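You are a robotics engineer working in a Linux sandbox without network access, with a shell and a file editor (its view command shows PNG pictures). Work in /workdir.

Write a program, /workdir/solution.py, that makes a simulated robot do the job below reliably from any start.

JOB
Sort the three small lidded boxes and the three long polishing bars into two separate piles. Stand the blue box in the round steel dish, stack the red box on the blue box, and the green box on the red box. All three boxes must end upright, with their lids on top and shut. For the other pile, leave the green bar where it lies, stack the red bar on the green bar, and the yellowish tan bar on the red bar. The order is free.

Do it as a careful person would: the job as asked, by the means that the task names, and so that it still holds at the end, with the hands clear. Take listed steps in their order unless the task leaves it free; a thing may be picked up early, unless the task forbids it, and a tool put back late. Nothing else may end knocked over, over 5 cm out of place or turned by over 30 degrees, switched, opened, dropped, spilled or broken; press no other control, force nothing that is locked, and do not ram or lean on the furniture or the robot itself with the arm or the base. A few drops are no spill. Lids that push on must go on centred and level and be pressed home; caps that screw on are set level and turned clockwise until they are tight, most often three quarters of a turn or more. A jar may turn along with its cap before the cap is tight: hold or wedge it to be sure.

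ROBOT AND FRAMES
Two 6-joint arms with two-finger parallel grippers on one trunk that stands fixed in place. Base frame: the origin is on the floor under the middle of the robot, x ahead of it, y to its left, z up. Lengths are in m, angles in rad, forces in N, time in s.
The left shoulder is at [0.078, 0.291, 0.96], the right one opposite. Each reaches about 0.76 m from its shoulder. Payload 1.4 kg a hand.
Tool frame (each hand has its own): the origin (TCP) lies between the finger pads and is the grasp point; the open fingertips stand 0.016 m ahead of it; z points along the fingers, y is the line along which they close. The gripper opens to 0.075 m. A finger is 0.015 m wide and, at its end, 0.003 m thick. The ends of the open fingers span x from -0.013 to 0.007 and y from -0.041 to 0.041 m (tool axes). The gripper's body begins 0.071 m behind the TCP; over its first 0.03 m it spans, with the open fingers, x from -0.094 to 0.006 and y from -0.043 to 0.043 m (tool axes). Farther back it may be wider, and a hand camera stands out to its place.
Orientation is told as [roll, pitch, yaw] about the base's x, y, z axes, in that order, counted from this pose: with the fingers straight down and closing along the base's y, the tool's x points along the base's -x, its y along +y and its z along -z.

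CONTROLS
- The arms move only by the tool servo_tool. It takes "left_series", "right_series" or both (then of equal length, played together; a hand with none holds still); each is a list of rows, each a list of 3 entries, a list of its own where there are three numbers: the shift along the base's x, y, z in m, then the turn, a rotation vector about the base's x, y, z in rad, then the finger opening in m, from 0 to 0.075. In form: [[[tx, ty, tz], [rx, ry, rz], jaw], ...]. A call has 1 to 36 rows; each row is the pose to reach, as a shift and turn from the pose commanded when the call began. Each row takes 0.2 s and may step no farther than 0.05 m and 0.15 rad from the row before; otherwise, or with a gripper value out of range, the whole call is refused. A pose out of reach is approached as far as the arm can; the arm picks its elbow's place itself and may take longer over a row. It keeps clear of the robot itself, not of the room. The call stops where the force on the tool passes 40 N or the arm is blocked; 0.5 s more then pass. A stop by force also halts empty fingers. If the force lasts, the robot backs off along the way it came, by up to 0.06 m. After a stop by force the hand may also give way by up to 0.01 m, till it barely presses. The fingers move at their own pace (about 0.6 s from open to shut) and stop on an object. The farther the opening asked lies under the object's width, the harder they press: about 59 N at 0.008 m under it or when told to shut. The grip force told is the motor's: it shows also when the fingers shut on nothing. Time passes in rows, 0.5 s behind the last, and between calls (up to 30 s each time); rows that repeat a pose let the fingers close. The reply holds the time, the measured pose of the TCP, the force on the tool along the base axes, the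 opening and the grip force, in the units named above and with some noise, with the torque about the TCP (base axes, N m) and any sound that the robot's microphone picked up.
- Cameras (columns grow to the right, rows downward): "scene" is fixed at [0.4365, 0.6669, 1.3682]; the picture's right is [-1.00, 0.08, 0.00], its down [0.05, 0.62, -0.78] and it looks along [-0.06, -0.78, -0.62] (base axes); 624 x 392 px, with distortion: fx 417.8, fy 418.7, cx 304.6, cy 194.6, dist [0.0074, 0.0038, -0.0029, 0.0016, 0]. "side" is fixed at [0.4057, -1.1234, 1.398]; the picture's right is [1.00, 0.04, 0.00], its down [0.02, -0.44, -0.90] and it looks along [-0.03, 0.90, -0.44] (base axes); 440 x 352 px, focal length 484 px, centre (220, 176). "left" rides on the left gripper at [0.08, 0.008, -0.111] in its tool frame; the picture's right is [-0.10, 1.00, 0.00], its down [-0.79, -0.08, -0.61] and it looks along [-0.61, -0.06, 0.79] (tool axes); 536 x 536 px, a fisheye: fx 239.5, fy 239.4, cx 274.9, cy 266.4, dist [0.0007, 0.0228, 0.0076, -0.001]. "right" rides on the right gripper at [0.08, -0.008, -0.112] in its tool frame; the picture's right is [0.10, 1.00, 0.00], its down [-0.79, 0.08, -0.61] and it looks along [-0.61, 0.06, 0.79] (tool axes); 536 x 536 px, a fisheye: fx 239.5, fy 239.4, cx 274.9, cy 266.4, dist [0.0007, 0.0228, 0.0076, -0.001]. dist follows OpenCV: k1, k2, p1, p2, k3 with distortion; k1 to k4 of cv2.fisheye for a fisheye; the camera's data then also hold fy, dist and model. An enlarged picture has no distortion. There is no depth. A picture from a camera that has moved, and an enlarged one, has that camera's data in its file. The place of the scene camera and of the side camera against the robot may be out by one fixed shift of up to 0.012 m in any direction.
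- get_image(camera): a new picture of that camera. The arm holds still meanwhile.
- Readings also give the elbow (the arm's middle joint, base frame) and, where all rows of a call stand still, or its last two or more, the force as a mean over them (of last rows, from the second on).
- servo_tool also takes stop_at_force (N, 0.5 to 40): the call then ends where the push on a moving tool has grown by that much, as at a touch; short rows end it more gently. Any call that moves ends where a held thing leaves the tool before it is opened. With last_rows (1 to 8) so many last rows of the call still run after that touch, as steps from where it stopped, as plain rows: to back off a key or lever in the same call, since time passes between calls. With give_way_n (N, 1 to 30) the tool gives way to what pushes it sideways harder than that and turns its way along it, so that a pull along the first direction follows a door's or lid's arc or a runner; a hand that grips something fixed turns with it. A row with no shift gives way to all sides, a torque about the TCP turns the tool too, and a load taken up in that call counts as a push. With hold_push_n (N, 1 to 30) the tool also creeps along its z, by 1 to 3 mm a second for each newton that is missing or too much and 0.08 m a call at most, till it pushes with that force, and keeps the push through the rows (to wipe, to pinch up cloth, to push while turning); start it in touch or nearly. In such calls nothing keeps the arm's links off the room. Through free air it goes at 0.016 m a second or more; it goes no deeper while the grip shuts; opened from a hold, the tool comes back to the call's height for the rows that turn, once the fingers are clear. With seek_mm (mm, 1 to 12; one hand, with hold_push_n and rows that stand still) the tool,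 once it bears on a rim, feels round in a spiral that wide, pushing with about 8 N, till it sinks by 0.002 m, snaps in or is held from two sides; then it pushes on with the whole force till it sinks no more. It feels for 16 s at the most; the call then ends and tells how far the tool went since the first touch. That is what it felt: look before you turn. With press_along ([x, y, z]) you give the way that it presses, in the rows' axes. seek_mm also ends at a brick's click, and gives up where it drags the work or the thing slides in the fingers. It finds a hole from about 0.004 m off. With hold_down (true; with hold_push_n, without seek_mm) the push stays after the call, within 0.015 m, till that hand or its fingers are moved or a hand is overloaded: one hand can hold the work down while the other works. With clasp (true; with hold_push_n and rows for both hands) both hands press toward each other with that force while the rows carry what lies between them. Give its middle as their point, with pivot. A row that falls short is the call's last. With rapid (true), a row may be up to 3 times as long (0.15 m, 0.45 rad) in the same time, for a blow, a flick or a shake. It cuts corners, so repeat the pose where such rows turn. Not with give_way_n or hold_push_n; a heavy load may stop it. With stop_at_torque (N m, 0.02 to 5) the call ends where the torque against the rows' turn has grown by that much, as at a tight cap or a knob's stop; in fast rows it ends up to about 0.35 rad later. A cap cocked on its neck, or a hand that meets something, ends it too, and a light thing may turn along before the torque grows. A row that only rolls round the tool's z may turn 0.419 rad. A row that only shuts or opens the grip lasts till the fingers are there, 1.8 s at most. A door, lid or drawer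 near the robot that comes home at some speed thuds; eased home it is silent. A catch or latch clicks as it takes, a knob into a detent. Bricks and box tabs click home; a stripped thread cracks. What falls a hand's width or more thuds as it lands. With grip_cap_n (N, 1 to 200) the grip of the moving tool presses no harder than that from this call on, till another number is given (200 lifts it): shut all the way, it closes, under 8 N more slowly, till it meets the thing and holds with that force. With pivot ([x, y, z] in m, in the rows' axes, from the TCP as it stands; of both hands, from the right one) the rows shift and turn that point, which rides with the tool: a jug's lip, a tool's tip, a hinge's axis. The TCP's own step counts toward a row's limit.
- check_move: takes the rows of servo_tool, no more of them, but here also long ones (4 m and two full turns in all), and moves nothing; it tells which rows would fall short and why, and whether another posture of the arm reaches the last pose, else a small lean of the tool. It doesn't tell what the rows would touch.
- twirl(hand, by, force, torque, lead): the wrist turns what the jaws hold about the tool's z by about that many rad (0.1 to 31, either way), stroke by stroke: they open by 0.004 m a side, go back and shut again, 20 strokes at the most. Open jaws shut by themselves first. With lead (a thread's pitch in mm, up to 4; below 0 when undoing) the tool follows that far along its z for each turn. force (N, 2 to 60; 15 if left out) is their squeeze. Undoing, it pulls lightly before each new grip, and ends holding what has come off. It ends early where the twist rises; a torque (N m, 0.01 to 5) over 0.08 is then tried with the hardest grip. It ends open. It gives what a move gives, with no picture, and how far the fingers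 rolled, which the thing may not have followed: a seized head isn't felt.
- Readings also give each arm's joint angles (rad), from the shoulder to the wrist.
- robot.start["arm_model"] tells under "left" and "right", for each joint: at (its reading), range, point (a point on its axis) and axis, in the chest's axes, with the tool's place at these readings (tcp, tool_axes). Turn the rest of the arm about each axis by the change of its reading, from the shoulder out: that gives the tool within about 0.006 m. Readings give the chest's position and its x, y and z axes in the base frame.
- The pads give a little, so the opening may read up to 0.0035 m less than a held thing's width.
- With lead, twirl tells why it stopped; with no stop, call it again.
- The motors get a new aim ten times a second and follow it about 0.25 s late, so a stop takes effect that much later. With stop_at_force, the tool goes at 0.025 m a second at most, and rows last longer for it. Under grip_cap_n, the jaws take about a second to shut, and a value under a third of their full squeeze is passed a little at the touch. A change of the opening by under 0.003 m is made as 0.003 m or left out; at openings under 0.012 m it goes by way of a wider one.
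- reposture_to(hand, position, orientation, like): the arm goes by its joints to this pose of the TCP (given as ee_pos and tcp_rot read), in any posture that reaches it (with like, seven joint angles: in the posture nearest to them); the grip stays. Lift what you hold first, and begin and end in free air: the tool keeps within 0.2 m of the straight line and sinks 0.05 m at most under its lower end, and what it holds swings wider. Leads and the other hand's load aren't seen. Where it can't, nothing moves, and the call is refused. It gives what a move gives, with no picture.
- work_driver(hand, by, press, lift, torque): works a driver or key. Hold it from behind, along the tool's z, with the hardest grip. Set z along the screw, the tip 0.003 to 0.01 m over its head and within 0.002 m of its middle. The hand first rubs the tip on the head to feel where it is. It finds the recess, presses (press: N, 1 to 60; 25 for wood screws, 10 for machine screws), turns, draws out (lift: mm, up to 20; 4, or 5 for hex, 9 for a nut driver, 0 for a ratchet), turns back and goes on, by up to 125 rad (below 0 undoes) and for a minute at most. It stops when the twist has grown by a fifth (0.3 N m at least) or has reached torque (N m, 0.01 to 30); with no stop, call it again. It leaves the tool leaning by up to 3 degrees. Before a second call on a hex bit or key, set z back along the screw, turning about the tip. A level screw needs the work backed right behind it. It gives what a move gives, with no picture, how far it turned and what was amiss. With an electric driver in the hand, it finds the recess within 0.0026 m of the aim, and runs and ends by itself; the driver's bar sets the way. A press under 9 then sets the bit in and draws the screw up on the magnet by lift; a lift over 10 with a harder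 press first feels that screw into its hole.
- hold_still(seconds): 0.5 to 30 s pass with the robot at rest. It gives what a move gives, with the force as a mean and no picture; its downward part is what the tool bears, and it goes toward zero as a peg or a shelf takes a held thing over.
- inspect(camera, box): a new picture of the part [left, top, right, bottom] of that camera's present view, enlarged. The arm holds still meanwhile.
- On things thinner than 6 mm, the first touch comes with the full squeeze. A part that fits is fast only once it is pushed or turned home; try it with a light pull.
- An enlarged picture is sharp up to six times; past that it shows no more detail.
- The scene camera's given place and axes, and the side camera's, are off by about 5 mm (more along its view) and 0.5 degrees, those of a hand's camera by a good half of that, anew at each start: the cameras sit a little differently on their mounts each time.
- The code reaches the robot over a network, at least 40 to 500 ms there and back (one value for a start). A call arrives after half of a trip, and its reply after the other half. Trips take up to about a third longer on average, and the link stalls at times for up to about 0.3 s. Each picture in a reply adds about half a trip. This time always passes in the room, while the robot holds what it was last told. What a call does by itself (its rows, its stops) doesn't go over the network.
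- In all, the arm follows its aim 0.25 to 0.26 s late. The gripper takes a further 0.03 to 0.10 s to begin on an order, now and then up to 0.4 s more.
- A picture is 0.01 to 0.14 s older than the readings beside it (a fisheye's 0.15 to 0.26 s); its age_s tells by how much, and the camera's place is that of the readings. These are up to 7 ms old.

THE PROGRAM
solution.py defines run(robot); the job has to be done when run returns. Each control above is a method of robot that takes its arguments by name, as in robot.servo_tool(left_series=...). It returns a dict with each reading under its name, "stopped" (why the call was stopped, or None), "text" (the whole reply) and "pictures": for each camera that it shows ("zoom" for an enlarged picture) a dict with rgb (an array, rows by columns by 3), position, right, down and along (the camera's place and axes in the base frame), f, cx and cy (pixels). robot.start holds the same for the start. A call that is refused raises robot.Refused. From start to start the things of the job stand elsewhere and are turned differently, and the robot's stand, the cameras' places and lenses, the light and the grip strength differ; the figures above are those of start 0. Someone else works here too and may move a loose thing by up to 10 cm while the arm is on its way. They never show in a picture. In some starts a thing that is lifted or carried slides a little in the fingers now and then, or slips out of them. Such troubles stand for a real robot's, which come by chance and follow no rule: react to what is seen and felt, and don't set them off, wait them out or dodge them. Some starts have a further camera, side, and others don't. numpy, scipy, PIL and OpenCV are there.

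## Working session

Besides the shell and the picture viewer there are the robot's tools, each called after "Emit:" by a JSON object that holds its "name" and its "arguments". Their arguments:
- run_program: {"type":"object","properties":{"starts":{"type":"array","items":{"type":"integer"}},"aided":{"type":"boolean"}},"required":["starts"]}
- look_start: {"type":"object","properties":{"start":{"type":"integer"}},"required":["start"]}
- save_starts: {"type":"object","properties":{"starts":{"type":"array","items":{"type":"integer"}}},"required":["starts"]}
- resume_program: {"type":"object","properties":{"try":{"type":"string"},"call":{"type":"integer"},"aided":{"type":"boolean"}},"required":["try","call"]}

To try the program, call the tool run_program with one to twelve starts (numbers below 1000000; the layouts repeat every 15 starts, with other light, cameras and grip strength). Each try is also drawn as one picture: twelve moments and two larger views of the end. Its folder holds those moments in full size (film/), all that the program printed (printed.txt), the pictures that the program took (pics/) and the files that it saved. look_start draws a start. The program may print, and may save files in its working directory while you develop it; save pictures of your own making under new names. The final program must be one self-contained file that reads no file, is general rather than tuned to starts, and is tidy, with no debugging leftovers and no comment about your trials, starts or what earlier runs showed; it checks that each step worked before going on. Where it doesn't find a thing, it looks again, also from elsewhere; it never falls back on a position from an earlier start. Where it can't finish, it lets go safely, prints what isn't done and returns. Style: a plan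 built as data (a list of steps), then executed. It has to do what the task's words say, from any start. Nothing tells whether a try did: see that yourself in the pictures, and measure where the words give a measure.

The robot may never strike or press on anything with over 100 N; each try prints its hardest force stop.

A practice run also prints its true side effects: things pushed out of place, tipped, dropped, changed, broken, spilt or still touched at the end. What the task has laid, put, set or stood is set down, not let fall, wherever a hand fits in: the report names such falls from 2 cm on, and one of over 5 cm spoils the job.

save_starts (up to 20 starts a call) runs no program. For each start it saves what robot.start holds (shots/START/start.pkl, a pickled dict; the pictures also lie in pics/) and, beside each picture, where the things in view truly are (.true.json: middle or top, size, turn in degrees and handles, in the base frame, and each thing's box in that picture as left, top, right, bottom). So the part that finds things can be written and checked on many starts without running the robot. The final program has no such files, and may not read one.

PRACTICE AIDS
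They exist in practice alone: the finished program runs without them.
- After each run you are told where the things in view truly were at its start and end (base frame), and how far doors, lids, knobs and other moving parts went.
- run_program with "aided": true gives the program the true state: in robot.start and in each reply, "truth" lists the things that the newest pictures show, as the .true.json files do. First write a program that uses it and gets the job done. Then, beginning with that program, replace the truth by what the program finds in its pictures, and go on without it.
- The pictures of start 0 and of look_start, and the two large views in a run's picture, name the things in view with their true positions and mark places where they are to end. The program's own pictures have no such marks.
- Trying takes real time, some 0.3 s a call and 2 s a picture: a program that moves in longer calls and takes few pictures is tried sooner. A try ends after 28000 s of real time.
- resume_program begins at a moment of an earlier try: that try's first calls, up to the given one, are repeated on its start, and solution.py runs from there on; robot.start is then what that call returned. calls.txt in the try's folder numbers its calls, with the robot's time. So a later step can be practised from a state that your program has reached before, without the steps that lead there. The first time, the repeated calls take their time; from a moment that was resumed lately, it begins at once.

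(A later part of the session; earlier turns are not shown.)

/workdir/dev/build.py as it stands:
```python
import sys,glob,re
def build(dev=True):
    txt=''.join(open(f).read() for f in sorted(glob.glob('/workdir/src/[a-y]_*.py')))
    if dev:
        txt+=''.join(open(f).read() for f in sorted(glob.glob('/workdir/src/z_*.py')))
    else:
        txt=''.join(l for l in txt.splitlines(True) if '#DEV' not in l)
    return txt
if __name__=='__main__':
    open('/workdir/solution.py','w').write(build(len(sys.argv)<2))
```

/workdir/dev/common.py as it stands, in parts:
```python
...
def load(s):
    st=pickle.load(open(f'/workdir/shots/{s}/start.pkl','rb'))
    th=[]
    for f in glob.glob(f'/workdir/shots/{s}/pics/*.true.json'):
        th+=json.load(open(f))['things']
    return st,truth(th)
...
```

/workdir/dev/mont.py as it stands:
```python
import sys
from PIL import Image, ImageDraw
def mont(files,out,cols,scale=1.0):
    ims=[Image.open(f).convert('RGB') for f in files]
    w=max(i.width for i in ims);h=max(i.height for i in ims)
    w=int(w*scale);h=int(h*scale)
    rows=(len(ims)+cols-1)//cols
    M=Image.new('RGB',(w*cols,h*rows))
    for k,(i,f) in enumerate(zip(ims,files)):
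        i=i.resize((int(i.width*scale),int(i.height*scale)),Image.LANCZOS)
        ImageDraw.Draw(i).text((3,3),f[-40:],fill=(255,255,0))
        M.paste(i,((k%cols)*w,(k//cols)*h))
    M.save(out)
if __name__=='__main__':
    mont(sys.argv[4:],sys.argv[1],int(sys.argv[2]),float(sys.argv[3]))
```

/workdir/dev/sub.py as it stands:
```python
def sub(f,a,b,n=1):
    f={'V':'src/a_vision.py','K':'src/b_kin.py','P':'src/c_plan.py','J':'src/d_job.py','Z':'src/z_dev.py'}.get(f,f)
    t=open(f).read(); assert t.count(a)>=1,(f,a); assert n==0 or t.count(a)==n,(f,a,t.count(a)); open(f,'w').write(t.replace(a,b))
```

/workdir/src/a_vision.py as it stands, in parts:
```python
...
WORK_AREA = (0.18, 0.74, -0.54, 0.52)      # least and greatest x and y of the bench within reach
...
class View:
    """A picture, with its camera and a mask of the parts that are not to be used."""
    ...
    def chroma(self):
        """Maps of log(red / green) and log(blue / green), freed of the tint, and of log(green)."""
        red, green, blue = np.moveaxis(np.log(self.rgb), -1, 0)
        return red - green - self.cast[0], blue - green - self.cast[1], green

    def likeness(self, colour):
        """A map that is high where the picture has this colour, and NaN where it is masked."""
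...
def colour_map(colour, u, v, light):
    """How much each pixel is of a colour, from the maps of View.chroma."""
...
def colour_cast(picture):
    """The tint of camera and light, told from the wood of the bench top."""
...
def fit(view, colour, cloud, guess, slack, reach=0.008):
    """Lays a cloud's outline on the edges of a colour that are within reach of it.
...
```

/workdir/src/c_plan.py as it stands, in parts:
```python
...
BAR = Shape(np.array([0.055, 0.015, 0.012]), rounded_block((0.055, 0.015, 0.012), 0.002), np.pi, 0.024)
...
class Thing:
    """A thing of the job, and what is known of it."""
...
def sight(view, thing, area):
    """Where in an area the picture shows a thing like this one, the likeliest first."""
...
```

```bash
cd /workdir && sed -n 1,290p src/d_job.py
```

```text
# ---------------------------------------------------------------- the job

GRIP = 0.007           # the fingers are told to close this much farther than a thing is wide
PLAY = 0.012           # and to open this much wider to let it go
OVER_ALL = BENCH_Z + 0.17      # a height at which the hand clears even a full pile


class Trouble(Exception):
    """A step did not go as planned."""


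def require_free(stopped):
    if stopped:
        raise Trouble(f"the arm was stopped: {stopped}")


@dataclass
class Load:
    """What a hand holds."""
    thing: Thing
    hold: np.ndarray       # the tool's pose in the thing's frame, as last seen
    first_hold: np.ndarray
    taken_at: np.ndarray   # the tool's pose when it gripped
    taken_from: Thing


class Job:
    """The two arms and the things, and all that is done with them."""

    def __init__(self, robot):
        self.robot = robot
        self.arms = [Arm(robot, "left"), Arm(robot, "right")]
        self.arm = None            # the one that is at work; the other is parked
        self.load = None
        self.things = {name: Thing(name, colour, shape) for name, colour, shape in THINGS}
        self.first_places = []     # where the things were found; the bench is bare there once they are gone

    # ---- what is known

    @property
    def standing(self):
        held = self.load and self.load.thing
        return [thing for thing in self.things.values() if thing.pose is not None and thing is not held]

    @property
    def load_pose(self):
        return self.arm.tool @ np.linalg.inv(self.load.hold)

    @property
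    def load_cloud(self):
        return apply(self.load_pose, self.load.thing.shape.cloud)

    @property
    def gripping(self):
        return self.load is not None and -0.0045 < self.arm.width - self.load.thing.shape.width < 0.01

    def bears(self, thing):
        return any(other.on is thing for other in self.standing)

    def base_of(self, thing, place):
        """What a thing that is seen at this pose stands on: None for the bench."""
        if thing.shape is DISH:
            return None
        bases = [base for base in self.standing if base is not thing and all(base.offset(place) < base.shape.half[:2])]
        if not any(base.shape is DISH for base in bases):
            bases += [None] + ([thing.on] if thing.on and thing.on.shape is not DISH else [])
        return min(bases, key=lambda base: abs(replace(thing, on=base).level - place[2, 3]) - 0.01 * (base is thing.on))

    def note(self, thing, place):
        """Takes a new pose for a thing; a pile that it is known to stand well on is shifted along."""
        shift = (place - thing.pose)[:2, 3] * thing.centred
        for other in self.standing:
            if other is not thing and other.lowest is thing.lowest:
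                other.pose = pose([*shift, 0]) @ other.pose
        thing.put(place)

    def forget(self, thing):
        """Takes a thing for lost, with all that stood on it."""
        for other in self.things.values():
            if other.on is thing:
                self.forget(other)
        thing.pose, thing.on, thing.clasp = None, None, 0.0
        thing.centred, thing.measured, thing.doubtful = False, False, True

    # ---- seeing

    def overviews(self):
        """Pictures of the bench: from the fixed cameras with the arms parked, then from the hands at several places."""
        self.use(None)
        corners = np.array(list(itertools.product(WORK_AREA[:2], WORK_AREA[2:], (BENCH_Z, BENCH_Z + 0.05))))
        for camera in ("scene", "side"):
            whole = self.robot.start["pictures"].get(camera)
            if whole is not None:
                picture = self.robot.inspect(camera=camera, box=View(whole).frame(corners, 0))["pictures"]["zoom"]
                yield View(picture, colour_cast(whole))
        for y in (0.3, 0.1, -0.1, -0.3):
            self.look_down_on(pose((0.5, y, OVER_ALL + 0.05)))
            yield self.hand_view()

    def hand_view(self):
        """The hand's whole picture, with the hand and its load masked."""
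        view = self.arm.look()
        self.arm.hide_in(view)
        if self.load:
            view.hide(self.load_cloud)
        return view

    def sightings(self, view, thing, area):
        """Where the picture shows this thing, other than at the place of another of its colour."""
        alike = [other.pose for other in self.standing if other is not thing and other.colour == thing.colour]
        return [seen for seen in sight(view, thing, area)
                if seen.score > 0.2 and all(apart(seen.upright, place) > 0.04 for place in alike)]

    def survey(self):
        """Finds roughly where the things stand that are not known."""
        for view in self.overviews():
            for thing in self.things.values():
                found = self.sightings(view, thing, WORK_AREA) if thing.pose is None else []
                for seen in found:
                    seen.score *= 0.6 ** sum(apart(seen.upright, place) < 0.04 for place in thing.missed_at)
                if thing.pose is None: dev_log("survey", thing.name, [(round(f.score, 2), f.upright[:2, 3].round(3)) for f in found[:3]])  #DEV
                best = max(found, key=lambda seen: seen.score, default=None)
                if best and best.score > 0.2:
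                    thing.pose = best.upright
                    self.first_places.append(best.upright)
            if len(self.standing) == len(self.things):
                break

    def locate(self, thing):
        """Searches the hand's picture for a thing, measures it, and brings its neighbours up to date."""
        view = self.hand_view()
        found = self.sightings(view, thing, around(thing.pose, 0.16))
        dev_log("locate", thing.name, [(round(f.score, 2), f.fitted[:2, 3].round(3)) for f in found[:3]])  #DEV
        if not any(self.measure(thing, guess) for guess in [seen.fitted for seen in found[:2]] + [thing.pose]):
            return False
        self.arm.posed(view)
        for other in self.standing:
            if other is not thing and not self.bears(other) and apart(other.pose, thing.pose) < 0.2:
                found = self.sightings(view, other, around(other.pose, 0.03 if other.on else 0.08))
                dev_log("  neighbour", other.name, [(round(f.score, 2), f.fitted[:2, 3].round(3)) for f in found[:2]])  #DEV
                if found and found[0].score > (0.45 if apart(found[0].fitted, other.pose) < 0.025 else 0.7):
                    self.note(other, found[0].fitted)
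        return True

    def close_view(self, thing, place):
        """An enlarged picture of a thing at this pose, with all masked that may lie in front of it."""
        cloud = apply(place, thing.shape.cloud)
        view = self.arm.look(np.r_[cloud, self.load_cloud] if self.load else cloud)
        if self.load:
            self.watch_load(view)
            view.hide(self.load_cloud)
        self.arm.hide_in(view, cloud)
        eye = pose(view.origin)
        for other in self.standing:
            in_front = apart(other.pose, place) > 0.04 and 0.03 < apart(other.pose, eye) < apart(place, eye)
            if in_front and other is not thing and other.shape is not DISH:
                view.hide(other.cloud, 0.004)
        return view

    def measure(self, thing, guess, slack=None):
        """Fits a standing thing to an enlarged picture and corrects the hand's pose by it; tells whether it is there.

        With slack, it has just been measured: it is then taken to stay where it is if too little of it shows."""
        arm, view = self.arm, self.close_view(thing, guess)
        if slack:
            seen = fit(view, thing.edge, thing.shape.cloud, guess, slack)
        else:
            guesses = (guess, thing.pose) if 0 < apart(guess, thing.pose) < 0.06 else (guess,)
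            seen = max((fit_afresh(view, thing, one) for one in guesses), key=lambda found: found.good.sum())
        if seen.share < 0.25:
            dev_log("measure hidden", thing.name, seen.share)  #DEV
            return bool(slack)
        place = arm.righted(seen.pose)
        base = self.base_of(thing, place)
        level = replace(thing, on=base).level
        clear = seen.quality > (0.5 if base or thing.shape is DISH else 0.65)
        if not clear or seen.pose[2, 2] < np.cos(0.17) or abs(arm.sag + level - place[2, 3]) > 0.022:
            dev_log("measure failed", thing.name, seen.quality, seen.share, seen.pose[2, 2], seen.pose[2, 3] - level)  #DEV
            return False
        thing.on, thing.centred = base, thing.centred and base is thing.on
        thing.measured, thing.doubtful = True, False
        arm.true_up(seen.pose, level)
        self.note(thing, place)
        if base and not thing.centred:
            thing.centred = all(base.offset(thing.pose) < np.minimum(0.45 * base.shape.half[:2], 0.016))
            dev_log("placed", thing.name, (base.offset(thing.pose) * 1000).round(1))  #DEV
        if thing.shape is BOX:
            thing.clasp += clasp_evidence(arm.posed(view), thing)
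        dev_measure(arm, thing, seen.quality, seen.share)  #DEV
        return True

    def find_here(self, thing):
        """Measures a thing from where the hand is."""
        if not self.locate(thing):
            thing.measured, thing.doubtful = False, True
            raise Trouble(f"the {thing.name} could not be made out")

    def visit(self, thing):
        """Measures a thing from above, from several sides if need be."""
        thing.measured = False
        height = max(thing.level + 0.1, OVER_ALL) if thing.doubtful else thing.level + 0.1
        for heading in (0.0, 0.7, -0.7):
            self.look_down_on(pose([*thing.pose[:2, 3], height]), heading)
            if self.locate(thing):
                return
        thing.missed_at.append(thing.pose)
        if thing.on:
            thing.on.measured = False
        self.forget(thing)
        raise Trouble(f"the {thing.name} is not where it was taken to be")

    def watch_load(self, view=None):
        """Checks by the fingers and by a picture that the load is still held well, and notes how."""
        arm, load, thing = self.arm, self.load, self.load.thing
        self.require_grip()
        view = view or arm.look(self.load_cloud)
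        seen = fit(view, thing.edge, thing.shape.cloud, self.load_pose, (0.005, 0.005, 0.005, 0.1, 0.1, 0.1))
        top_and_bottom = np.outer([1, -1], seen.outward @ view.axes[1]) > 0.7
        ends = min(seen.good[end].sum() / max(end.sum(), 1) for end in top_and_bottom)
        dev_hold(self, arm, self.load_pose, seen.pose, seen.quality, ends)  #DEV
        hold = np.linalg.inv(seen.pose) @ arm.tool
        shift, twist = difference(load.first_hold, hold)
        shift, twist = np.hypot(shift[0], shift[2]), np.linalg.norm(twist)
        astray = seen.quality < 0.55 or (thing.shape is BOX and ends < 0.4) or shift > 0.011 or twist > 0.25
        thing.slid |= astray or shift > 0.003 or twist > 0.05
        if astray:
            raise Trouble(f"the {thing.name} slid in the fingers")
        load.hold = hold

    def require_grip(self):
        if not self.gripping:
            raise Trouble(f"the {self.load.thing.name} is not between the fingers")

    # ---- moving

    def go(self, goal, speed=0.008, tolerance=0.0015):
        require_free(self.arm.settle(goal, speed, tolerance))

    def travel(self, goal, watch=True):
        """Goes up as little as will do, over to the goal and down to it, looking at the load on the way."""
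        arm, start = self.arm, self.arm.tool
        points = np.concatenate(hand_points(arm.opening))
        if self.load:
            hanging = self.load_cloud[::5] - (0.012 if watch else 0.035) * UP
            points = np.r_[points, apply(np.linalg.inv(start), hanging)]
        path = route(arm, goal, points, self.standing)
        watch = watch and self.load
        legs = np.array_split(path[1:], int(apart(start, goal) / 0.09) + 1 if watch else 1)
        if path[0][2, 3] > start[2, 3] + 0.005:
            legs.insert(0, line(start, path[0], 8)[1:])
        for leg in legs:
            require_free(arm.follow(leg, 0.018 if self.load else 0.025))
            if watch and leg is not legs[-1]:
                self.watch_load()
        self.go(goal, 0.012, 0.006)

    def use(self, wanted):
        """Parks all arms but this one."""
        for arm in self.arms:
            if arm is not wanted and apart(arm.tool, arm.parking()) > 0.03:
                self.arm = arm
                self.travel(arm.parking())
        self.arm = wanted

    def look_down_on(self, place, heading=0.0):
        """Brings the nearer hand to a place, with its camera looking down."""
        self.use(min(self.arms, key=lambda arm: apart(pose(arm.kinematics.foot), place) - 0.05 * (arm is self.arm)))
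        radial = place[:3, 3] - self.arm.kinematics.foot
        rotation = turn((np.arctan2(radial[1], radial[0]) + heading) * UP) @ turn([0, -0.35, 0]) @ FINGERS_DOWN
        self.arm.opening = WIDEST
        self.travel(self.arm.within_reach(pose(place[:3, 3], rotation)))

    def close_in(self, thing, goal, slack):
        """Moves to a pose that depends on where the thing is, and looks again until the two agree."""
        arm = self.arm
        for _ in range(3):
            self.go(goal())
            touched = arm.touching
            if touched:
                require_free(arm.move(raised(arm.tool, 0.002), 0.008))
            if not self.measure(thing, thing.pose, slack):
                raise Trouble(f"lost sight of the {thing.name}")
            dev_log("  off", (difference(arm.tool, goal())[0] * 1000).round(1), np.degrees(difference(arm.tool, goal())[1]).round(1))  #DEV
            if touched or agree(arm.tool, goal(), 0.003, 0.06):
                break
        if mismatch(arm.tool, goal())[0] > 0.009:
            raise Trouble(f"the hand does not come to rest at the {thing.name}")
```

```bash
cd /workdir && sed -n 291,545p src/d_job.py; cat src/z_dev.py
```

```text
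    def lower(self, end):
        """Goes down to a pose and on, until the hand or its load bears on something."""
        aim = raised(end, -0.004)
        for _ in range(6):
            require_free(self.arm.move(aim, 0.004))
            dev_touch(self, self.arm, end, (aim - end)[2, 3])  #DEV
            if self.arm.tool[2, 3] > aim[2, 3] + 0.002:
                return
            aim = raised(self.arm.tool, -0.004)
        raise Trouble("the hand met nothing where it went down")

    def draw_back(self, height):
        """Raises the hand, half way between straight up and backward along its fingers."""
        way = UP - self.arm.tool[:3, 2]
        self.go(pose(height * way / way[2]) @ self.arm.tool, tolerance=0.02)

    # ---- taking

    def choose(self, thing, support):
        """The best grasp, allowing for what it takes to turn the hand or to change arms."""
        def effort(grasp):
            twist = mismatch(grasp.arm.tool, thing.pose @ grasp.hold)[1]
            return grasp.cost + (0.1 * twist if grasp.arm is self.arm else 0.4)

        options = grasps(self.arms, thing, support, self.standing)
        if not options:
            raise Trouble(f"no hand can take the {thing.name} to the {support.name}")
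        return min(options, key=effort)

    def approach(self, thing, support):
        """Brings a hand over a thing, until the grasp that it came for is still the best after a close look."""
        def lookout():
            return grasp.arm.within_reach(raised(thing.pose @ grasp.hold, LOOKOUT))

        grasp = self.choose(thing, support)
        for _ in range(4):
            self.use(grasp.arm)
            self.arm.opening = grasp.opening
            self.travel(lookout())
            self.find_here(thing)
            grasp = self.choose(thing, support)
            dev_log("grasp", grasp.arm.name, "pitch %.0f cost %.2f clasp %.2f" % (np.degrees(np.arccos(-grasp.hold[2, 2])), grasp.cost, thing.clasp), np.round(mismatch(self.arm.tool, lookout()), 3))  #DEV
            if grasp.arm is self.arm and agree(self.arm.tool, lookout(), 0.05, 0.5):
                return grasp
        raise Trouble(f"found no steady way to take the {thing.name}")

    def take(self, thing, support):
        """Picks a thing up in such a way that it can be set on this support."""
        grasp = self.approach(thing, support)
        arm, hover = self.arm, thing.shape.height + 0.007
        arm.opening = grasp.opening
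        self.go(arm.within_reach(raised(thing.pose @ grasp.hold, hover + 0.02)), 0.015, 0.02)
        slack = (0.005, 0.005, 0.005, 0.02, 0.02, 0.05)
        self.close_in(thing, lambda: raised(thing.pose @ grasp.hold, hover), slack)
        self.close_in(thing, lambda: thing.pose @ grasp.hold, slack)
        hold = np.linalg.inv(thing.pose) @ arm.tool
        self.load = Load(thing, hold, hold, arm.tool, thing.on)
        thing.on, thing.centred, thing.fell = None, False, False
        arm.set_opening(thing.shape.width - GRIP)
        self.require_grip()
        self.go(raised(arm.tool, 0.02), 0.006, 0.02)
        self.watch_load()

    # ---- setting down

    def aim(self, support):
        """The pose in which the load, as it is now held, is to stand on the support."""
        thing = self.load.thing
        place, cost = best_goal(self.arm, self.load.hold, thing.shape.width + PLAY, thing, support, self.standing)
        if not np.isfinite(cost):
            raise Trouble(f"the {thing.name} cannot be set on the {support.name} as it is held")
        return place

    def carry_to(self, support):
        """Brings the load to where the support shows past it. Returns its pose to be, in the support's frame."""
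        arm, rim = self.arm, support.shape.rim
        for _ in range(3):
            before = support.pose
            relative = np.linalg.inv(before) @ self.aim(support)
            lookout = raised(before @ relative @ self.load.hold, rim + 0.038)
            if support.shape is not DISH:
                aside = lookout[:3, 1] * np.sign((arm.tool - lookout)[:3, 3] @ lookout[:3, 1])
                lookout = pose(0.045 * aside) @ lookout
            self.travel(arm.within_reach(lookout))
            self.find_here(support)
            if not support.in_place:
                raise Trouble(f"the {support.name} has been moved")
            reached = arm.margin([raised(support.pose @ relative @ self.load.hold, rim + 0.012)]) > 0
            if reached and agree(before, support.pose, 0.014, 0.15):
                break
        return relative

    def set_down(self, support):
        """Stands the load on the middle of a thing, and checks that it stays there."""
        def goal(height):
            return raised(support.pose @ relative @ load.hold, height)

        load, thing, rim = self.load, self.load.thing, support.shape.rim
        relative = self.carry_to(support)
        self.go(self.arm.within_reach(goal(rim + 0.03)), 0.012, 0.02)
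        self.close_in(support, lambda: goal(rim + 0.012), (0.003, 0.003, 0.001, 0.005, 0.005, 0.02))
        self.lower(goal(0))
        thing.pose, thing.on = support.pose @ relative, support
        self.let_go()
        if thing.shape is BOX and thing.slid:
            self.press_lid(thing, goal(0))
        if not self.measure(thing, thing.pose):
            self.find_here(thing)

    def set_aside(self, spot):
        """Stands the load on a free spot of the bench."""
        self.travel(self.arm.within_reach(raised(self.aim(spot) @ self.load.hold, 0.04)))
        self.watch_load()
        self.load.thing.pose = self.aim(spot)
        end = self.load.thing.pose @ self.load.hold
        self.go(raised(end, 0.02), tolerance=0.003)
        self.lower(end)
        self.let_go()

    def let_go(self, play=PLAY):
        self.arm.set_opening(self.load.thing.shape.width + play)
        self.load = None
        self.draw_back(0.065)

    def press_lid(self, box, held_at):
        """Presses lightly on the lid of a box that was let go at this pose of the hand."""
        end = raised(held_at, box.shape.seat - TIP_GAP)
        self.arm.set_opening(0.02)
        self.go(self.arm.within_reach(raised(end, 0.018)), tolerance=0.003)
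        self.lower(raised(end, -0.003))
        self.draw_back(0.035)
        self.arm.set_opening(WIDEST)
        box.slid = False

    # ---- when something goes wrong

    def attempt(self, title, action, *arguments):
        """Does something, and tells whether it went well."""
        try:
            action(*arguments)
        except (Trouble, self.robot.Refused, ValueError, cv2.error) as trouble:
            print(f"{title}: {trouble}.")
            dev_trouble(trouble)  #DEV
            return False
        return True

    def put_back(self):
        """Sets the load down where it was taken from, however it hangs in the fingers."""
        load = self.load
        if apart(self.arm.tool, load.taken_at) > 0.01:
            self.travel(self.arm.within_reach(raised(load.taken_at, 0.06)), watch=False)
            self.go(raised(load.taken_at, 0.05), tolerance=0.003)
        require_free(self.arm.move(raised(load.taken_at, 0.002), 0.004))
        load.thing.on = load.taken_from
        self.let_go(0.02)

    def leave_here(self):
        """Leaves the load, lowered or fallen, on what is below the hand; everything is then to be measured anew."""
        thing, place = self.load.thing, self.load_pose
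        thing.on = self.base_of(thing, place)
        thing.put(place)
        thing.doubtful, thing.slid, thing.fell = True, True, not self.gripping
        for other in self.things.values():
            other.measured = False
        if self.gripping:
            self.attempt("Lowering it", self.lower, raised(self.arm.tool, min(thing.level + 0.01 - place[2, 3], 0)))
        self.let_go()

    def free_hand(self):
        if self.gripping:
            self.attempt("Putting it back", self.put_back)
        if self.load:
            self.leave_here()

    # ---- the steps

    def get_ready(self):
        """Parks both arms, and finds out there how each camera sits on its hand."""
        self.use(None)
        for arm in self.arms:
            self.use(arm)
            for swing in (0.3, 0.6, 0.0):
                if arm.find_camera():
                    break
                self.go(arm.parking(swing), 0.02, 0.01)

    def stack(self, thing, support):
        """Stands a thing on its support, by way of the bench if no one grasp does well for both ends."""
        if thing.pose is None or support.pose is None:
            self.survey()
        for one in (thing, support):
            if one.pose is None:
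                raise Trouble(f"the {one.name} is nowhere to be seen")
        if thing.doubtful:
            self.visit(thing)
        if not support.measured and not self.bears(support):
            self.visit(support)
        if thing.in_place or not support.in_place:
            return
        if least_cost(self.arms, thing, support, self.standing) > REGRASP_COST:
            if not thing.measured:
                self.visit(thing)
            spot = way_round(self.arms, thing, support, self.standing, self.first_places + [thing.pose])
            if spot:
                dev_log("way round", spot.pose[:2, 3].round(3), np.degrees(yaw_of(spot.pose)).round())  #DEV
                self.take(thing, spot)
                self.set_aside(spot)
        self.take(thing, support)
        self.set_down(support)

    def check_piles(self):
        """Looks for the top of each pile with a fixed camera, and from close by where that leaves a doubt."""
        view = next(self.overviews())
        for thing in self.standing:
            if thing.centred and not self.bears(thing):
                found = sight(view, thing, around(thing.pose, 0.05))
                dev_log("check", thing.name, [(round(f.score, 2), ((f.fitted - thing.pose)[:3, 3] * 1000).round()) for f in found[:2]])  #DEV
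                if not any(seen.score > 0.5 and apart(seen.fitted, thing.pose) < 0.03 for seen in found):
                    self.visit(thing)


@dataclass
class Step:
    thing: Thing
    support: Thing
    tries: int = 0

    @property
    def due(self):
        return self.support.in_place and not self.thing.in_place and self.tries < TRIES


def run(robot):
    """Works through the plan, always at the first of the due steps that have been tried least."""
    dev_start(robot)  #DEV
    job = Job(robot)
    steps = [Step(job.things[step["stack"]], job.things[step["on"]]) for step in PLAN]
    job.attempt("Getting ready", job.get_ready)
    while due := [step for step in steps if step.due]:
        step = min(due, key=lambda step: step.tries)
        step.tries += 1
        if not job.attempt(f"Stacking the {step.thing.name}", job.stack, step.thing, step.support):
            job.attempt("Freeing the hand", job.free_hand)
            step.thing.measured = step.support.measured = False
        if not any(step.due for step in steps):
            job.attempt("Checking the piles", job.check_piles)
    job.attempt("Parking", job.use, None)
    for step in steps:
        if not step.thing.in_place:
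            print(f"Not done: the {step.thing.name} is not known to stand well on the {step.support.name}.")
    dev_end()  #DEV


# ---- development only
import pickle, time
DEV = dict(n=0, fits=[], truth={}, clock=0, quiet=True, lines=[])

def dev_truth(th):
    T = {}
    for t in th or []:
        n = t['name']
        if n.endswith('bar'):
            T[('green' if 'green' in n else 'red' if 'red' in n else 'tan') + ' bar'] = (np.array(t['centre']), t['yaw'] + 90, t['tilt'])
        elif n == 'steel parts dish': T['dish'] = (np.array(t['centre']), 0, t['tilt'])
        elif n.endswith('box lid'):
            bs = [b for b in th if b['name'] == 'ring box']
            if not bs: continue
            b = min(bs, key=lambda b: np.linalg.norm(np.array(b['centre']) + [0, 0, .021] - t['centre']))
            if np.linalg.norm(np.array(b['centre']) - t['centre']) > 0.05: continue
            T[n.split()[0] + ' box'] = ((np.array(t['centre']) * 22 + np.array(b['centre']) * 20) / 42, b['yaw'], b['tilt'], t.get('now'))
    return T

def dev_start(robot):
    DEV['robot'] = robot
    DEV['t0'] = time.time()
    for name in ('get_image', 'inspect'):
        def wrap(f):
            def g(**kw):
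                r = f(**kw)
                DEV['truth'] = dev_truth(r.get('truth'))
                DEV['n'] += 1
                return r
            return g
        setattr(robot, name, wrap(getattr(robot, name)))

def dev_log(*a):
    line = '[%.0f #%d] ' % (DEV['clock'], DEV['n']) + ' '.join(str(x) for x in a).replace('array', '').replace('np.float64', '').replace('np.float32', '')
    DEV['lines'].append(line)
    with open('log.txt', 'a') as f: f.write(line + '\n')

def dev_call(arm, rows):
    r = arm.reading
    DEV['clock'] = r.get('clock', 0)
    with open('moves.txt', 'a') as f:
        f.write('%.1f %s rows %d last %s pos %s F %s w %.4f gf %.0f lag %s %s\n' % (DEV['clock'], arm.name, len(rows), (np.array(rows[-1][0]) * 1000).round(1), r[arm.name + '_ee_pos'], r[arm.name + '_contact_force'], arm.width, r[arm.name + '_gripper_force'], (arm.trail[:, 1:4] * 1000).round().ravel(), r['stopped'] or ''))
    DEV.setdefault('calls', []).append(dict(arm=arm.name, clock=DEV['clock'], rows=rows, q=r[arm.name + '_joint angles'], mine=arm._joints(), pos=r[arm.name + '_ee_pos'], rot=r[arm.name + '_tcp_rot'], F=r[arm.name + '_contact_force'], text=r['text'][:300]))
    extra = [l for l in r['text'].splitlines() if any(k in l.lower() for k in ('sound', 'thud', 'click', 'short', 'stopped', 'left the'))]
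    if extra or r['stopped']: dev_log('  !', r['stopped'], extra)

def dev_sent(arm, wanted):
    shift, twist = difference(arm.kinematics.tool_at(wanted[-1]), arm.as_read(arm.tool))
    DEV['calls'][-1].update(lag=arm._lag(), miss=shift, twist=twist, wanted=wanted[-1], trail=arm.trail.copy())

def dev_fit(view, colour, cloud, guess, slack, now, points, outward, error, good, seen, rest):
    if view.picture.get('dist') is not None or 'robot' not in DEV: return
    im = np.ascontiguousarray(view.picture['rgb']).copy()
    im[view.hidden > 0] = im[view.hidden > 0] // 2 + np.array([40, 0, 40], np.uint8)
    for p, q, g, s in zip(view.project(points), view.project(points + error[:, None] * outward), good, seen):
        cv2.circle(im, tuple(int(v) for v in p.round()), 1, (255, 255, 255), -1)
        if s: cv2.circle(im, tuple(int(v) for v in q.round()), 2, (0, 255, 0) if g else (255, 0, 255), 1)
    name = 'fit_%03d_%d_%s' % (DEV['n'], len(DEV['fits']), colour)
    cv2.imwrite(name + '.jpg', im[..., ::-1], [cv2.IMWRITE_JPEG_QUALITY, 80])
    pic = {k: v for k, v in view.picture.items() if k != 'rgb'}
    DEV['fits'].append(dict(name=name, n=DEV['n'], pic=pic, origin=view.origin, axes=view.axes, cast=view.cast, hidden=cv2.imencode('.png', view.hidden)[1], colour=colour, cloud=cloud, guess=guess, slack=slack, now=now, truth=DEV['truth']))

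def dev_measure(arm, thing, quality, share):
    t = DEV['truth'].get(thing.name)
    err = '' if t is None else 'err %s yaw %.1f' % (((thing.pose[:3, 3] - t[0]) * 1000).round(1), (np.degrees(yaw_of(thing.pose)) - t[1] + 45) % 90 - 45)
    dev_log('measure', thing.name, thing.pose[:2, 3].round(4), 'yaw %.0f q %.2f share %.2f lean' % (np.degrees(yaw_of(thing.pose)), quality, share), np.degrees(turn_of(arm.lean)).round(1), 'sag %.1f' % (arm.sag * 1000), err)

def dev_hold(job, arm, guess, seen, quality, share):
    shift, twist = difference(guess, seen)
    t = DEV['truth'].get(job.load.thing.name)
    R = arm.tool[:3, :3]
    err = '' if t is None else 'err %s tilt %.1f true %s' % (((seen[:3, 3] - t[0]) * 1000).round(1), np.degrees(np.arccos(min(abs(seen[2, 2]), 1))), t[2:])
    dev_log('hold', job.load.thing.name, 'q %.2f ends %.2f change(tool)' % (quality, share), (R.T @ shift * 1000).round(1), np.degrees(R.T @ twist).round(1), 'y %.1f' % (apply(np.linalg.inv(arm.tool), seen[:3, 3])[1] * 1000), err)

def dev_touch(job, arm, end, depth):
    t = None
    dev_log('  touch', depth * 1000, ((arm.tool - end)[:3, 3] * 1000).round(1), arm.reading[arm.name + '_contact_force'], '' if t is None else (t[0].round(4), t[2]))

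def dev_trouble(trouble):
    dev_log('TROUBLE', trouble)
    if not isinstance(trouble, Trouble):
        import traceback
        dev_log(traceback.format_exc())

def dev_end():
    pickle.dump(DEV['calls'], open('calls.pkl', 'wb'))
    pickle.dump(DEV['fits'], open('fits.pkl', 'wb'))
    DEV['robot'].inspect(camera='scene', box=[120, 90, 400, 330])
    print('clock', DEV['clock'], 'pictures', DEV['n'], 'real', round(time.time() - DEV['t0']))
```

```bash
cd /workdir && diff <(grep -n "fit(view, thing.edge, shape.cloud" -A1 dev/src_v3/c_plan.py) <(grep -n "fit(view, thing.edge, shape.cloud" -A1 src/c_plan.py); grep -n "reach" src/a_vision.py src/c_plan.py src/d_job.py | grep -v within_reach | head -20; cat dev/t_search.py; cat dev/t_53.py
```

```text
0a1,2
> 112:        seen = fit(view, thing.edge, shape.cloud, upright, (0.01, 0.01, 0.01, 0.03, 0.03, 0.2), 0.016)
> 113-        filled = contrast(view, view.likeness(thing.colour), apply(seen.pose, shape.cloud), np.zeros((1, 3)))[0]
src/a_vision.py:26:WORK_AREA = (0.18, 0.74, -0.54, 0.52)      # least and greatest x and y of the bench within reach
src/a_vision.py:102:def around(place, reach):
src/a_vision.py:105:    return x - reach, x + reach, y - reach, y + reach
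src/a_vision.py:317:def fit(view, colour, cloud, guess, slack, reach=0.008):
src/a_vision.py:318:    """Lays a cloud's outline on the edges of a colour that are within reach of it.
src/a_vision.py:326:    for span in np.geomspace(max(reach, 4 * pixel), max(0.0015, 3 * pixel), 8):
src/c_plan.py:177:    """The lowest swing to over a goal that is within reach and keeps these points on the hand clear of the things."""
src/c_plan.py:213:    """What it costs to come down on each tool pose from so much higher: infinite out of reach or without room."""
src/c_plan.py:216:    reached = margin > 0.02
src/c_plan.py:217:    if reached.any():
src/c_plan.py:218:        gap = room(poses[reached], opening, obstacles)
src/c_plan.py:219:        tightness = 3 * ramp(-gap, -0.014, 0) ** 2 + 2 * ramp(-margin[reached], -0.3, 0) ** 2
src/c_plan.py:220:        cost[reached] = np.where(gap > 0.001, tightness, np.inf)
src/d_job.py:378:            reached = arm.margin([raised(support.pose @ relative @ self.load.hold, rim + 0.012)]) > 0
src/d_job.py:379:            if reached and agree(before, support.pose, 0.014, 0.15):
exec(open('dev/t_plan.py').read().split("if __name__")[0])
names=sys.argv[2:]; cam=sys.argv[1]; S={}
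for s in range(60):
    st,T=load(s)
    if cam not in st['pictures']: continue
    p=st['pictures'][cam]; v=View(p,colour_cast(p))
    for n,col,sh in THINGS:
        if n not in names or n not in T: continue
        F=[(f.score,f.fitted,f.upright) for f in sight(v,Thing(n,col,sh),WORK_AREA)]
        ok=[f[0] for f in F if np.linalg.norm(f[2][:2,3]-T[n][0][:2])<0.035]; no=[f[0] for f in F if np.linalg.norm(f[2][:2,3]-T[n][0][:2])>0.045]
        S.setdefault(n,[]).append((max(ok,default=0),max(no,default=0),s))
for n,r in S.items():
    r=np.array(r); print(n,'true',np.percentile(r[:,0],[0,10,50]).round(2),'false',np.percentile(r[:,1],[50,90,100]).round(2),'bad',r[r[:,0]<np.maximum(r[:,1],0.2)].round(2).tolist())
exec(open('dev/t_robust.py').read().split('rng=')[0])
r='runs/020_start53'
L=[(f,v) for f,v in views(r) if f['n']==59]
f,v=L[-1]; fh=L[0][0]
pics=sorted(p for p in glob.glob(r+'/pics/*.png') if not p.split('/')[-1].startswith('000'))
j=json.load(open(pics[57][:-4]+'.json')); st,_=load(53); pic=dict(st['pictures']['left']); pic['rgb']=np.array(Image.open(pics[57]).convert('RGB'))
W=View(pic,f['cast']); W.origin,W.axes=v.origin,v.axes; W.hide(apply(fh['now'],BOX.cloud))
print('axes same',np.abs(np.array(f['pic']['along'])-j['along']).max() if 'along' in j else j.keys())
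dish=Thing('','',DISH); th=Thing('blue box','blue',BOX,pose((0.5827,0.0078,0.795),turn(np.radians(76)*UP)),on=dish)
tcp=v.origin+0.1365*v.axes[2]
for k,(FILL,lifts,reach,zs) in VAR.items():
    for name,view in (('whole',W),('zoom',v)):
        view.maps={}; S=sight2(view,th,around(th.pose,0.16),lifts,reach,zs)
        s=fit_afresh(v,th,S[0].fitted); T=turn(np.cross(s.pose[:3,2],UP))
        print(k,name,[(round(x.score,2),x.fitted[:3,3].round(3)) for x in S[:2]],'-> q %.2f'%s.quality,s.pose[:3,3].round(3),'tilt %.1f'%np.degrees(np.arccos(s.pose[2,2])),(tcp+T@(s.pose[:3,3]-tcp)).round(3))
s=fit_afresh(v,th,th.pose); print('from memory',s.quality,s.pose[:3,3].round(3))
rng=np.random.default_rng(1); offs=rng.uniform(-.02,.02,(24,2))
for k,(FILL,lifts,reach,zs) in VAR.items():
    W.maps={}; o=[]
    for d in offs:
        S=sight2(W,th,around(pose([*d,0])@th.pose,0.16),lifts,reach,zs); o.append((S[0].score,np.linalg.norm(S[0].fitted[:3,3]-[0.587,0.011,0.807])*1000))
    print(k,' '.join('%.2f/%.0f'%x for x in o))
```

```bash
cd /workdir && grep -n "def sight" -A14 dev/src_v3/*.py | head -50; python - <<'E'
exec(open('dev/sub.py').read())
sub('P','(0.01, 0.01, 0.01, 0.03, 0.03, 0.2), 0.016)','(0.01, 0.01, 0.005, 0.03, 0.03, 0.2))')
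sub('V','''def fit(view, colour, cloud, guess, slack, reach=0.008):
    """Lays a cloud's outline on the edges of a colour that are within reach of it.

    Slack is the doubt in the guess, along and about its own axes."""''','''def fit(view, colour, cloud, guess, slack):
    """Lays a cloud's outline on a colour's edges. Slack is the doubt in the guess, along and about its own axes."""''')
sub('V','np.geomspace(max(reach, 4 * pixel)','np.geomspace(max(0.008, 4 * pixel)')
E
python dev/build.py && time python dev/t_search.py scene dish "blue box" "red box" "green box" "green bar" "red bar" "tan bar"
```

```text
dish true [0.33 0.65 0.81] false [0.28 0.46 0.61] bad []
blue box true [0.4  0.58 0.73] false [0.09 0.21 0.37] bad []
red box true [0.44 0.58 0.81] false [0.14 0.28 0.44] bad []
green box true [0.38 0.76 0.91] false [0.14 0.16 0.17] bad []
green bar true [0.33 0.96 0.98] false [0.12 0.2  0.3 ] bad []
red bar true [0.   0.62 0.77] false [0.13 0.19 0.24] bad [[0.0, 0.22, 32.0], [0.13, 0.08, 40.0]]
tan bar true [0.38 0.72 0.86] false [0.1  0.21 0.56] bad [[0.43, 0.44, 0.0], [0.38, 0.56, 32.0]]
real	0m54.646s
user	0m54.001s
sys	0m0.812s
```

```bash
cd /workdir && ls dev/src_v3; grep -n "def sight" -A16 dev/src_v3/* | head -40; cat dev/t_survey.py; python dev/mont.py /tmp/m.png 2 1.3 shots/32/pics/*scene.png shots/40/pics/*scene.png
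```

```text
a_vision.py
b_kin.py
c_plan.py
d_job.py
z_dev.py
exec(open('dev/t_plan.py').read().split("if __name__")[0])
from PIL import Image
import re
S={}
for r in sorted(sum((glob.glob(p) for p in sys.argv[1:]),[])):
    s=int(r.split('start')[-1]); st,T=load(s)
    pics=sorted(p for p in glob.glob(r+'/pics/*.png') if not p.split('/')[-1].startswith('000'))
    F=[f for f in pickle.load(open(r+'/fits.pkl','rb')) if f['origin'][2]>1.3]
    f=F[0]; pic=dict(f['pic']); pic['rgb']=np.array(Image.open(pics[f['n']-1]).convert('RGB')); v=View(pic,f['cast'])
    for n,col,sh in THINGS:
        G=sight(v,Thing(n,col,sh),WORK_AREA); d=[np.linalg.norm(g.upright[:2,3]-T[n][0][:2]) for g in G]
        S.setdefault(n,[]).append((max([g.score for g,e in zip(G,d) if e<0.035],default=0),max([g.score for g,e in zip(G,d) if e>0.045],default=0),s))
for n,r in S.items():
    r=np.array(r); print(n,'true',np.percentile(r[:,0],[0,10,50]).round(2),'false',np.percentile(r[:,1],[50,90,100]).round(2),'close',r[r[:,0]<np.maximum(r[:,1],0.2)+0.15].round(2).tolist())
```

View /tmp/m.png

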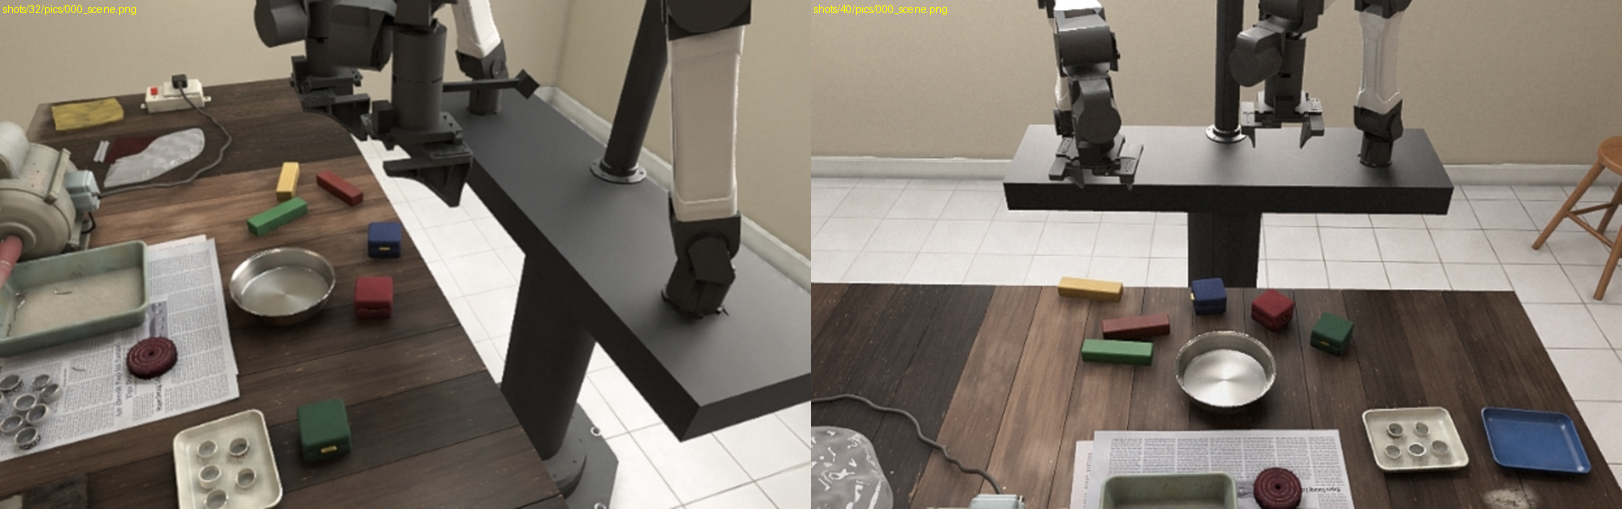

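```bash
cd /workdir && cat > dev/t_fill.py <<'E'
exec(open('dev/t_plan.py').read().split("if __name__")[0])
out=[]
for s in (32,40):
    st,T=load(s); p=st['pictures']['scene']; v=View(p,colour_cast(p))
    raw=colour_map('red',*v.chroma()).astype(np.float32); fil=v.likeness('red'); br=colour_map('brass',*v.chroma())
    print(s,v.cast,T['red bar'][0],[(round(f.score,2),f.upright[:2,3].round(3)) for f in sight(v,Thing('','red',BAR),WORK_AREA)])
    v.maps['red']=raw
    print(' raw',[(round(f.score,2),f.upright[:2,3].round(3)) for f in sight(v,Thing('','red',BAR),WORK_AREA)])
    out.append(np.hstack([raw,fil,br]))
cv2.imwrite('/tmp/m.png',(np.vstack(out)*255).astype(np.uint8))
E
python dev/t_fill.py; grep -n "def sight\|def candidates\|def find" dev/src_v3/*.py
```

```text
32 (np.float32(0.0032234192), np.float32(-0.029048517)) [ 0.384 -0.229  0.772] [(np.float64(0.82), array([ 0.375, -0.265])), (np.float64(0.22), array([ 0.39 , -0.305])), (np.float64(0.17), array([0.385, 0.05 ])), (np.float64(0.16), array([0.42 , 0.075])), (np.float64(0.16), array([0.395, 0.08 ]))]
 raw [(np.float64(0.82), array([ 0.375, -0.265])), (np.float64(0.22), array([ 0.39 , -0.305])), (np.float64(0.17), array([0.385, 0.05 ])), (np.float64(0.16), array([0.42 , 0.075])), (np.float64(0.16), array([0.395, 0.08 ]))]
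40 (np.float32(-0.01943998), np.float32(0.029363602)) [ 0.468 -0.154  0.772] [(np.float64(0.13), array([ 0.46, -0.16])), (np.float64(0.08), array([0.42, 0.05])), (np.float64(0.07), array([0.435, 0.065])), (np.float64(0.06), array([0.415, 0.055])), (np.float64(0.05), array([0.405, 0.07 ]))]
 raw [(np.float64(0.14), array([ 0.46, -0.16])), (np.float64(0.08), array([0.42, 0.05])), (np.float64(0.07), array([0.435, 0.065])), (np.float64(0.06), array([0.415, 0.055])), (np.float64(0.05), array([0.405, 0.07 ]))]
dev/src_v3/b_kin.py:262:    def find_camera(self):
dev/src_v3/d_job.py:17:def candidates(view, thing, area):
dev/src_v3/d_job.py:307:    def find_here(self, thing):
```

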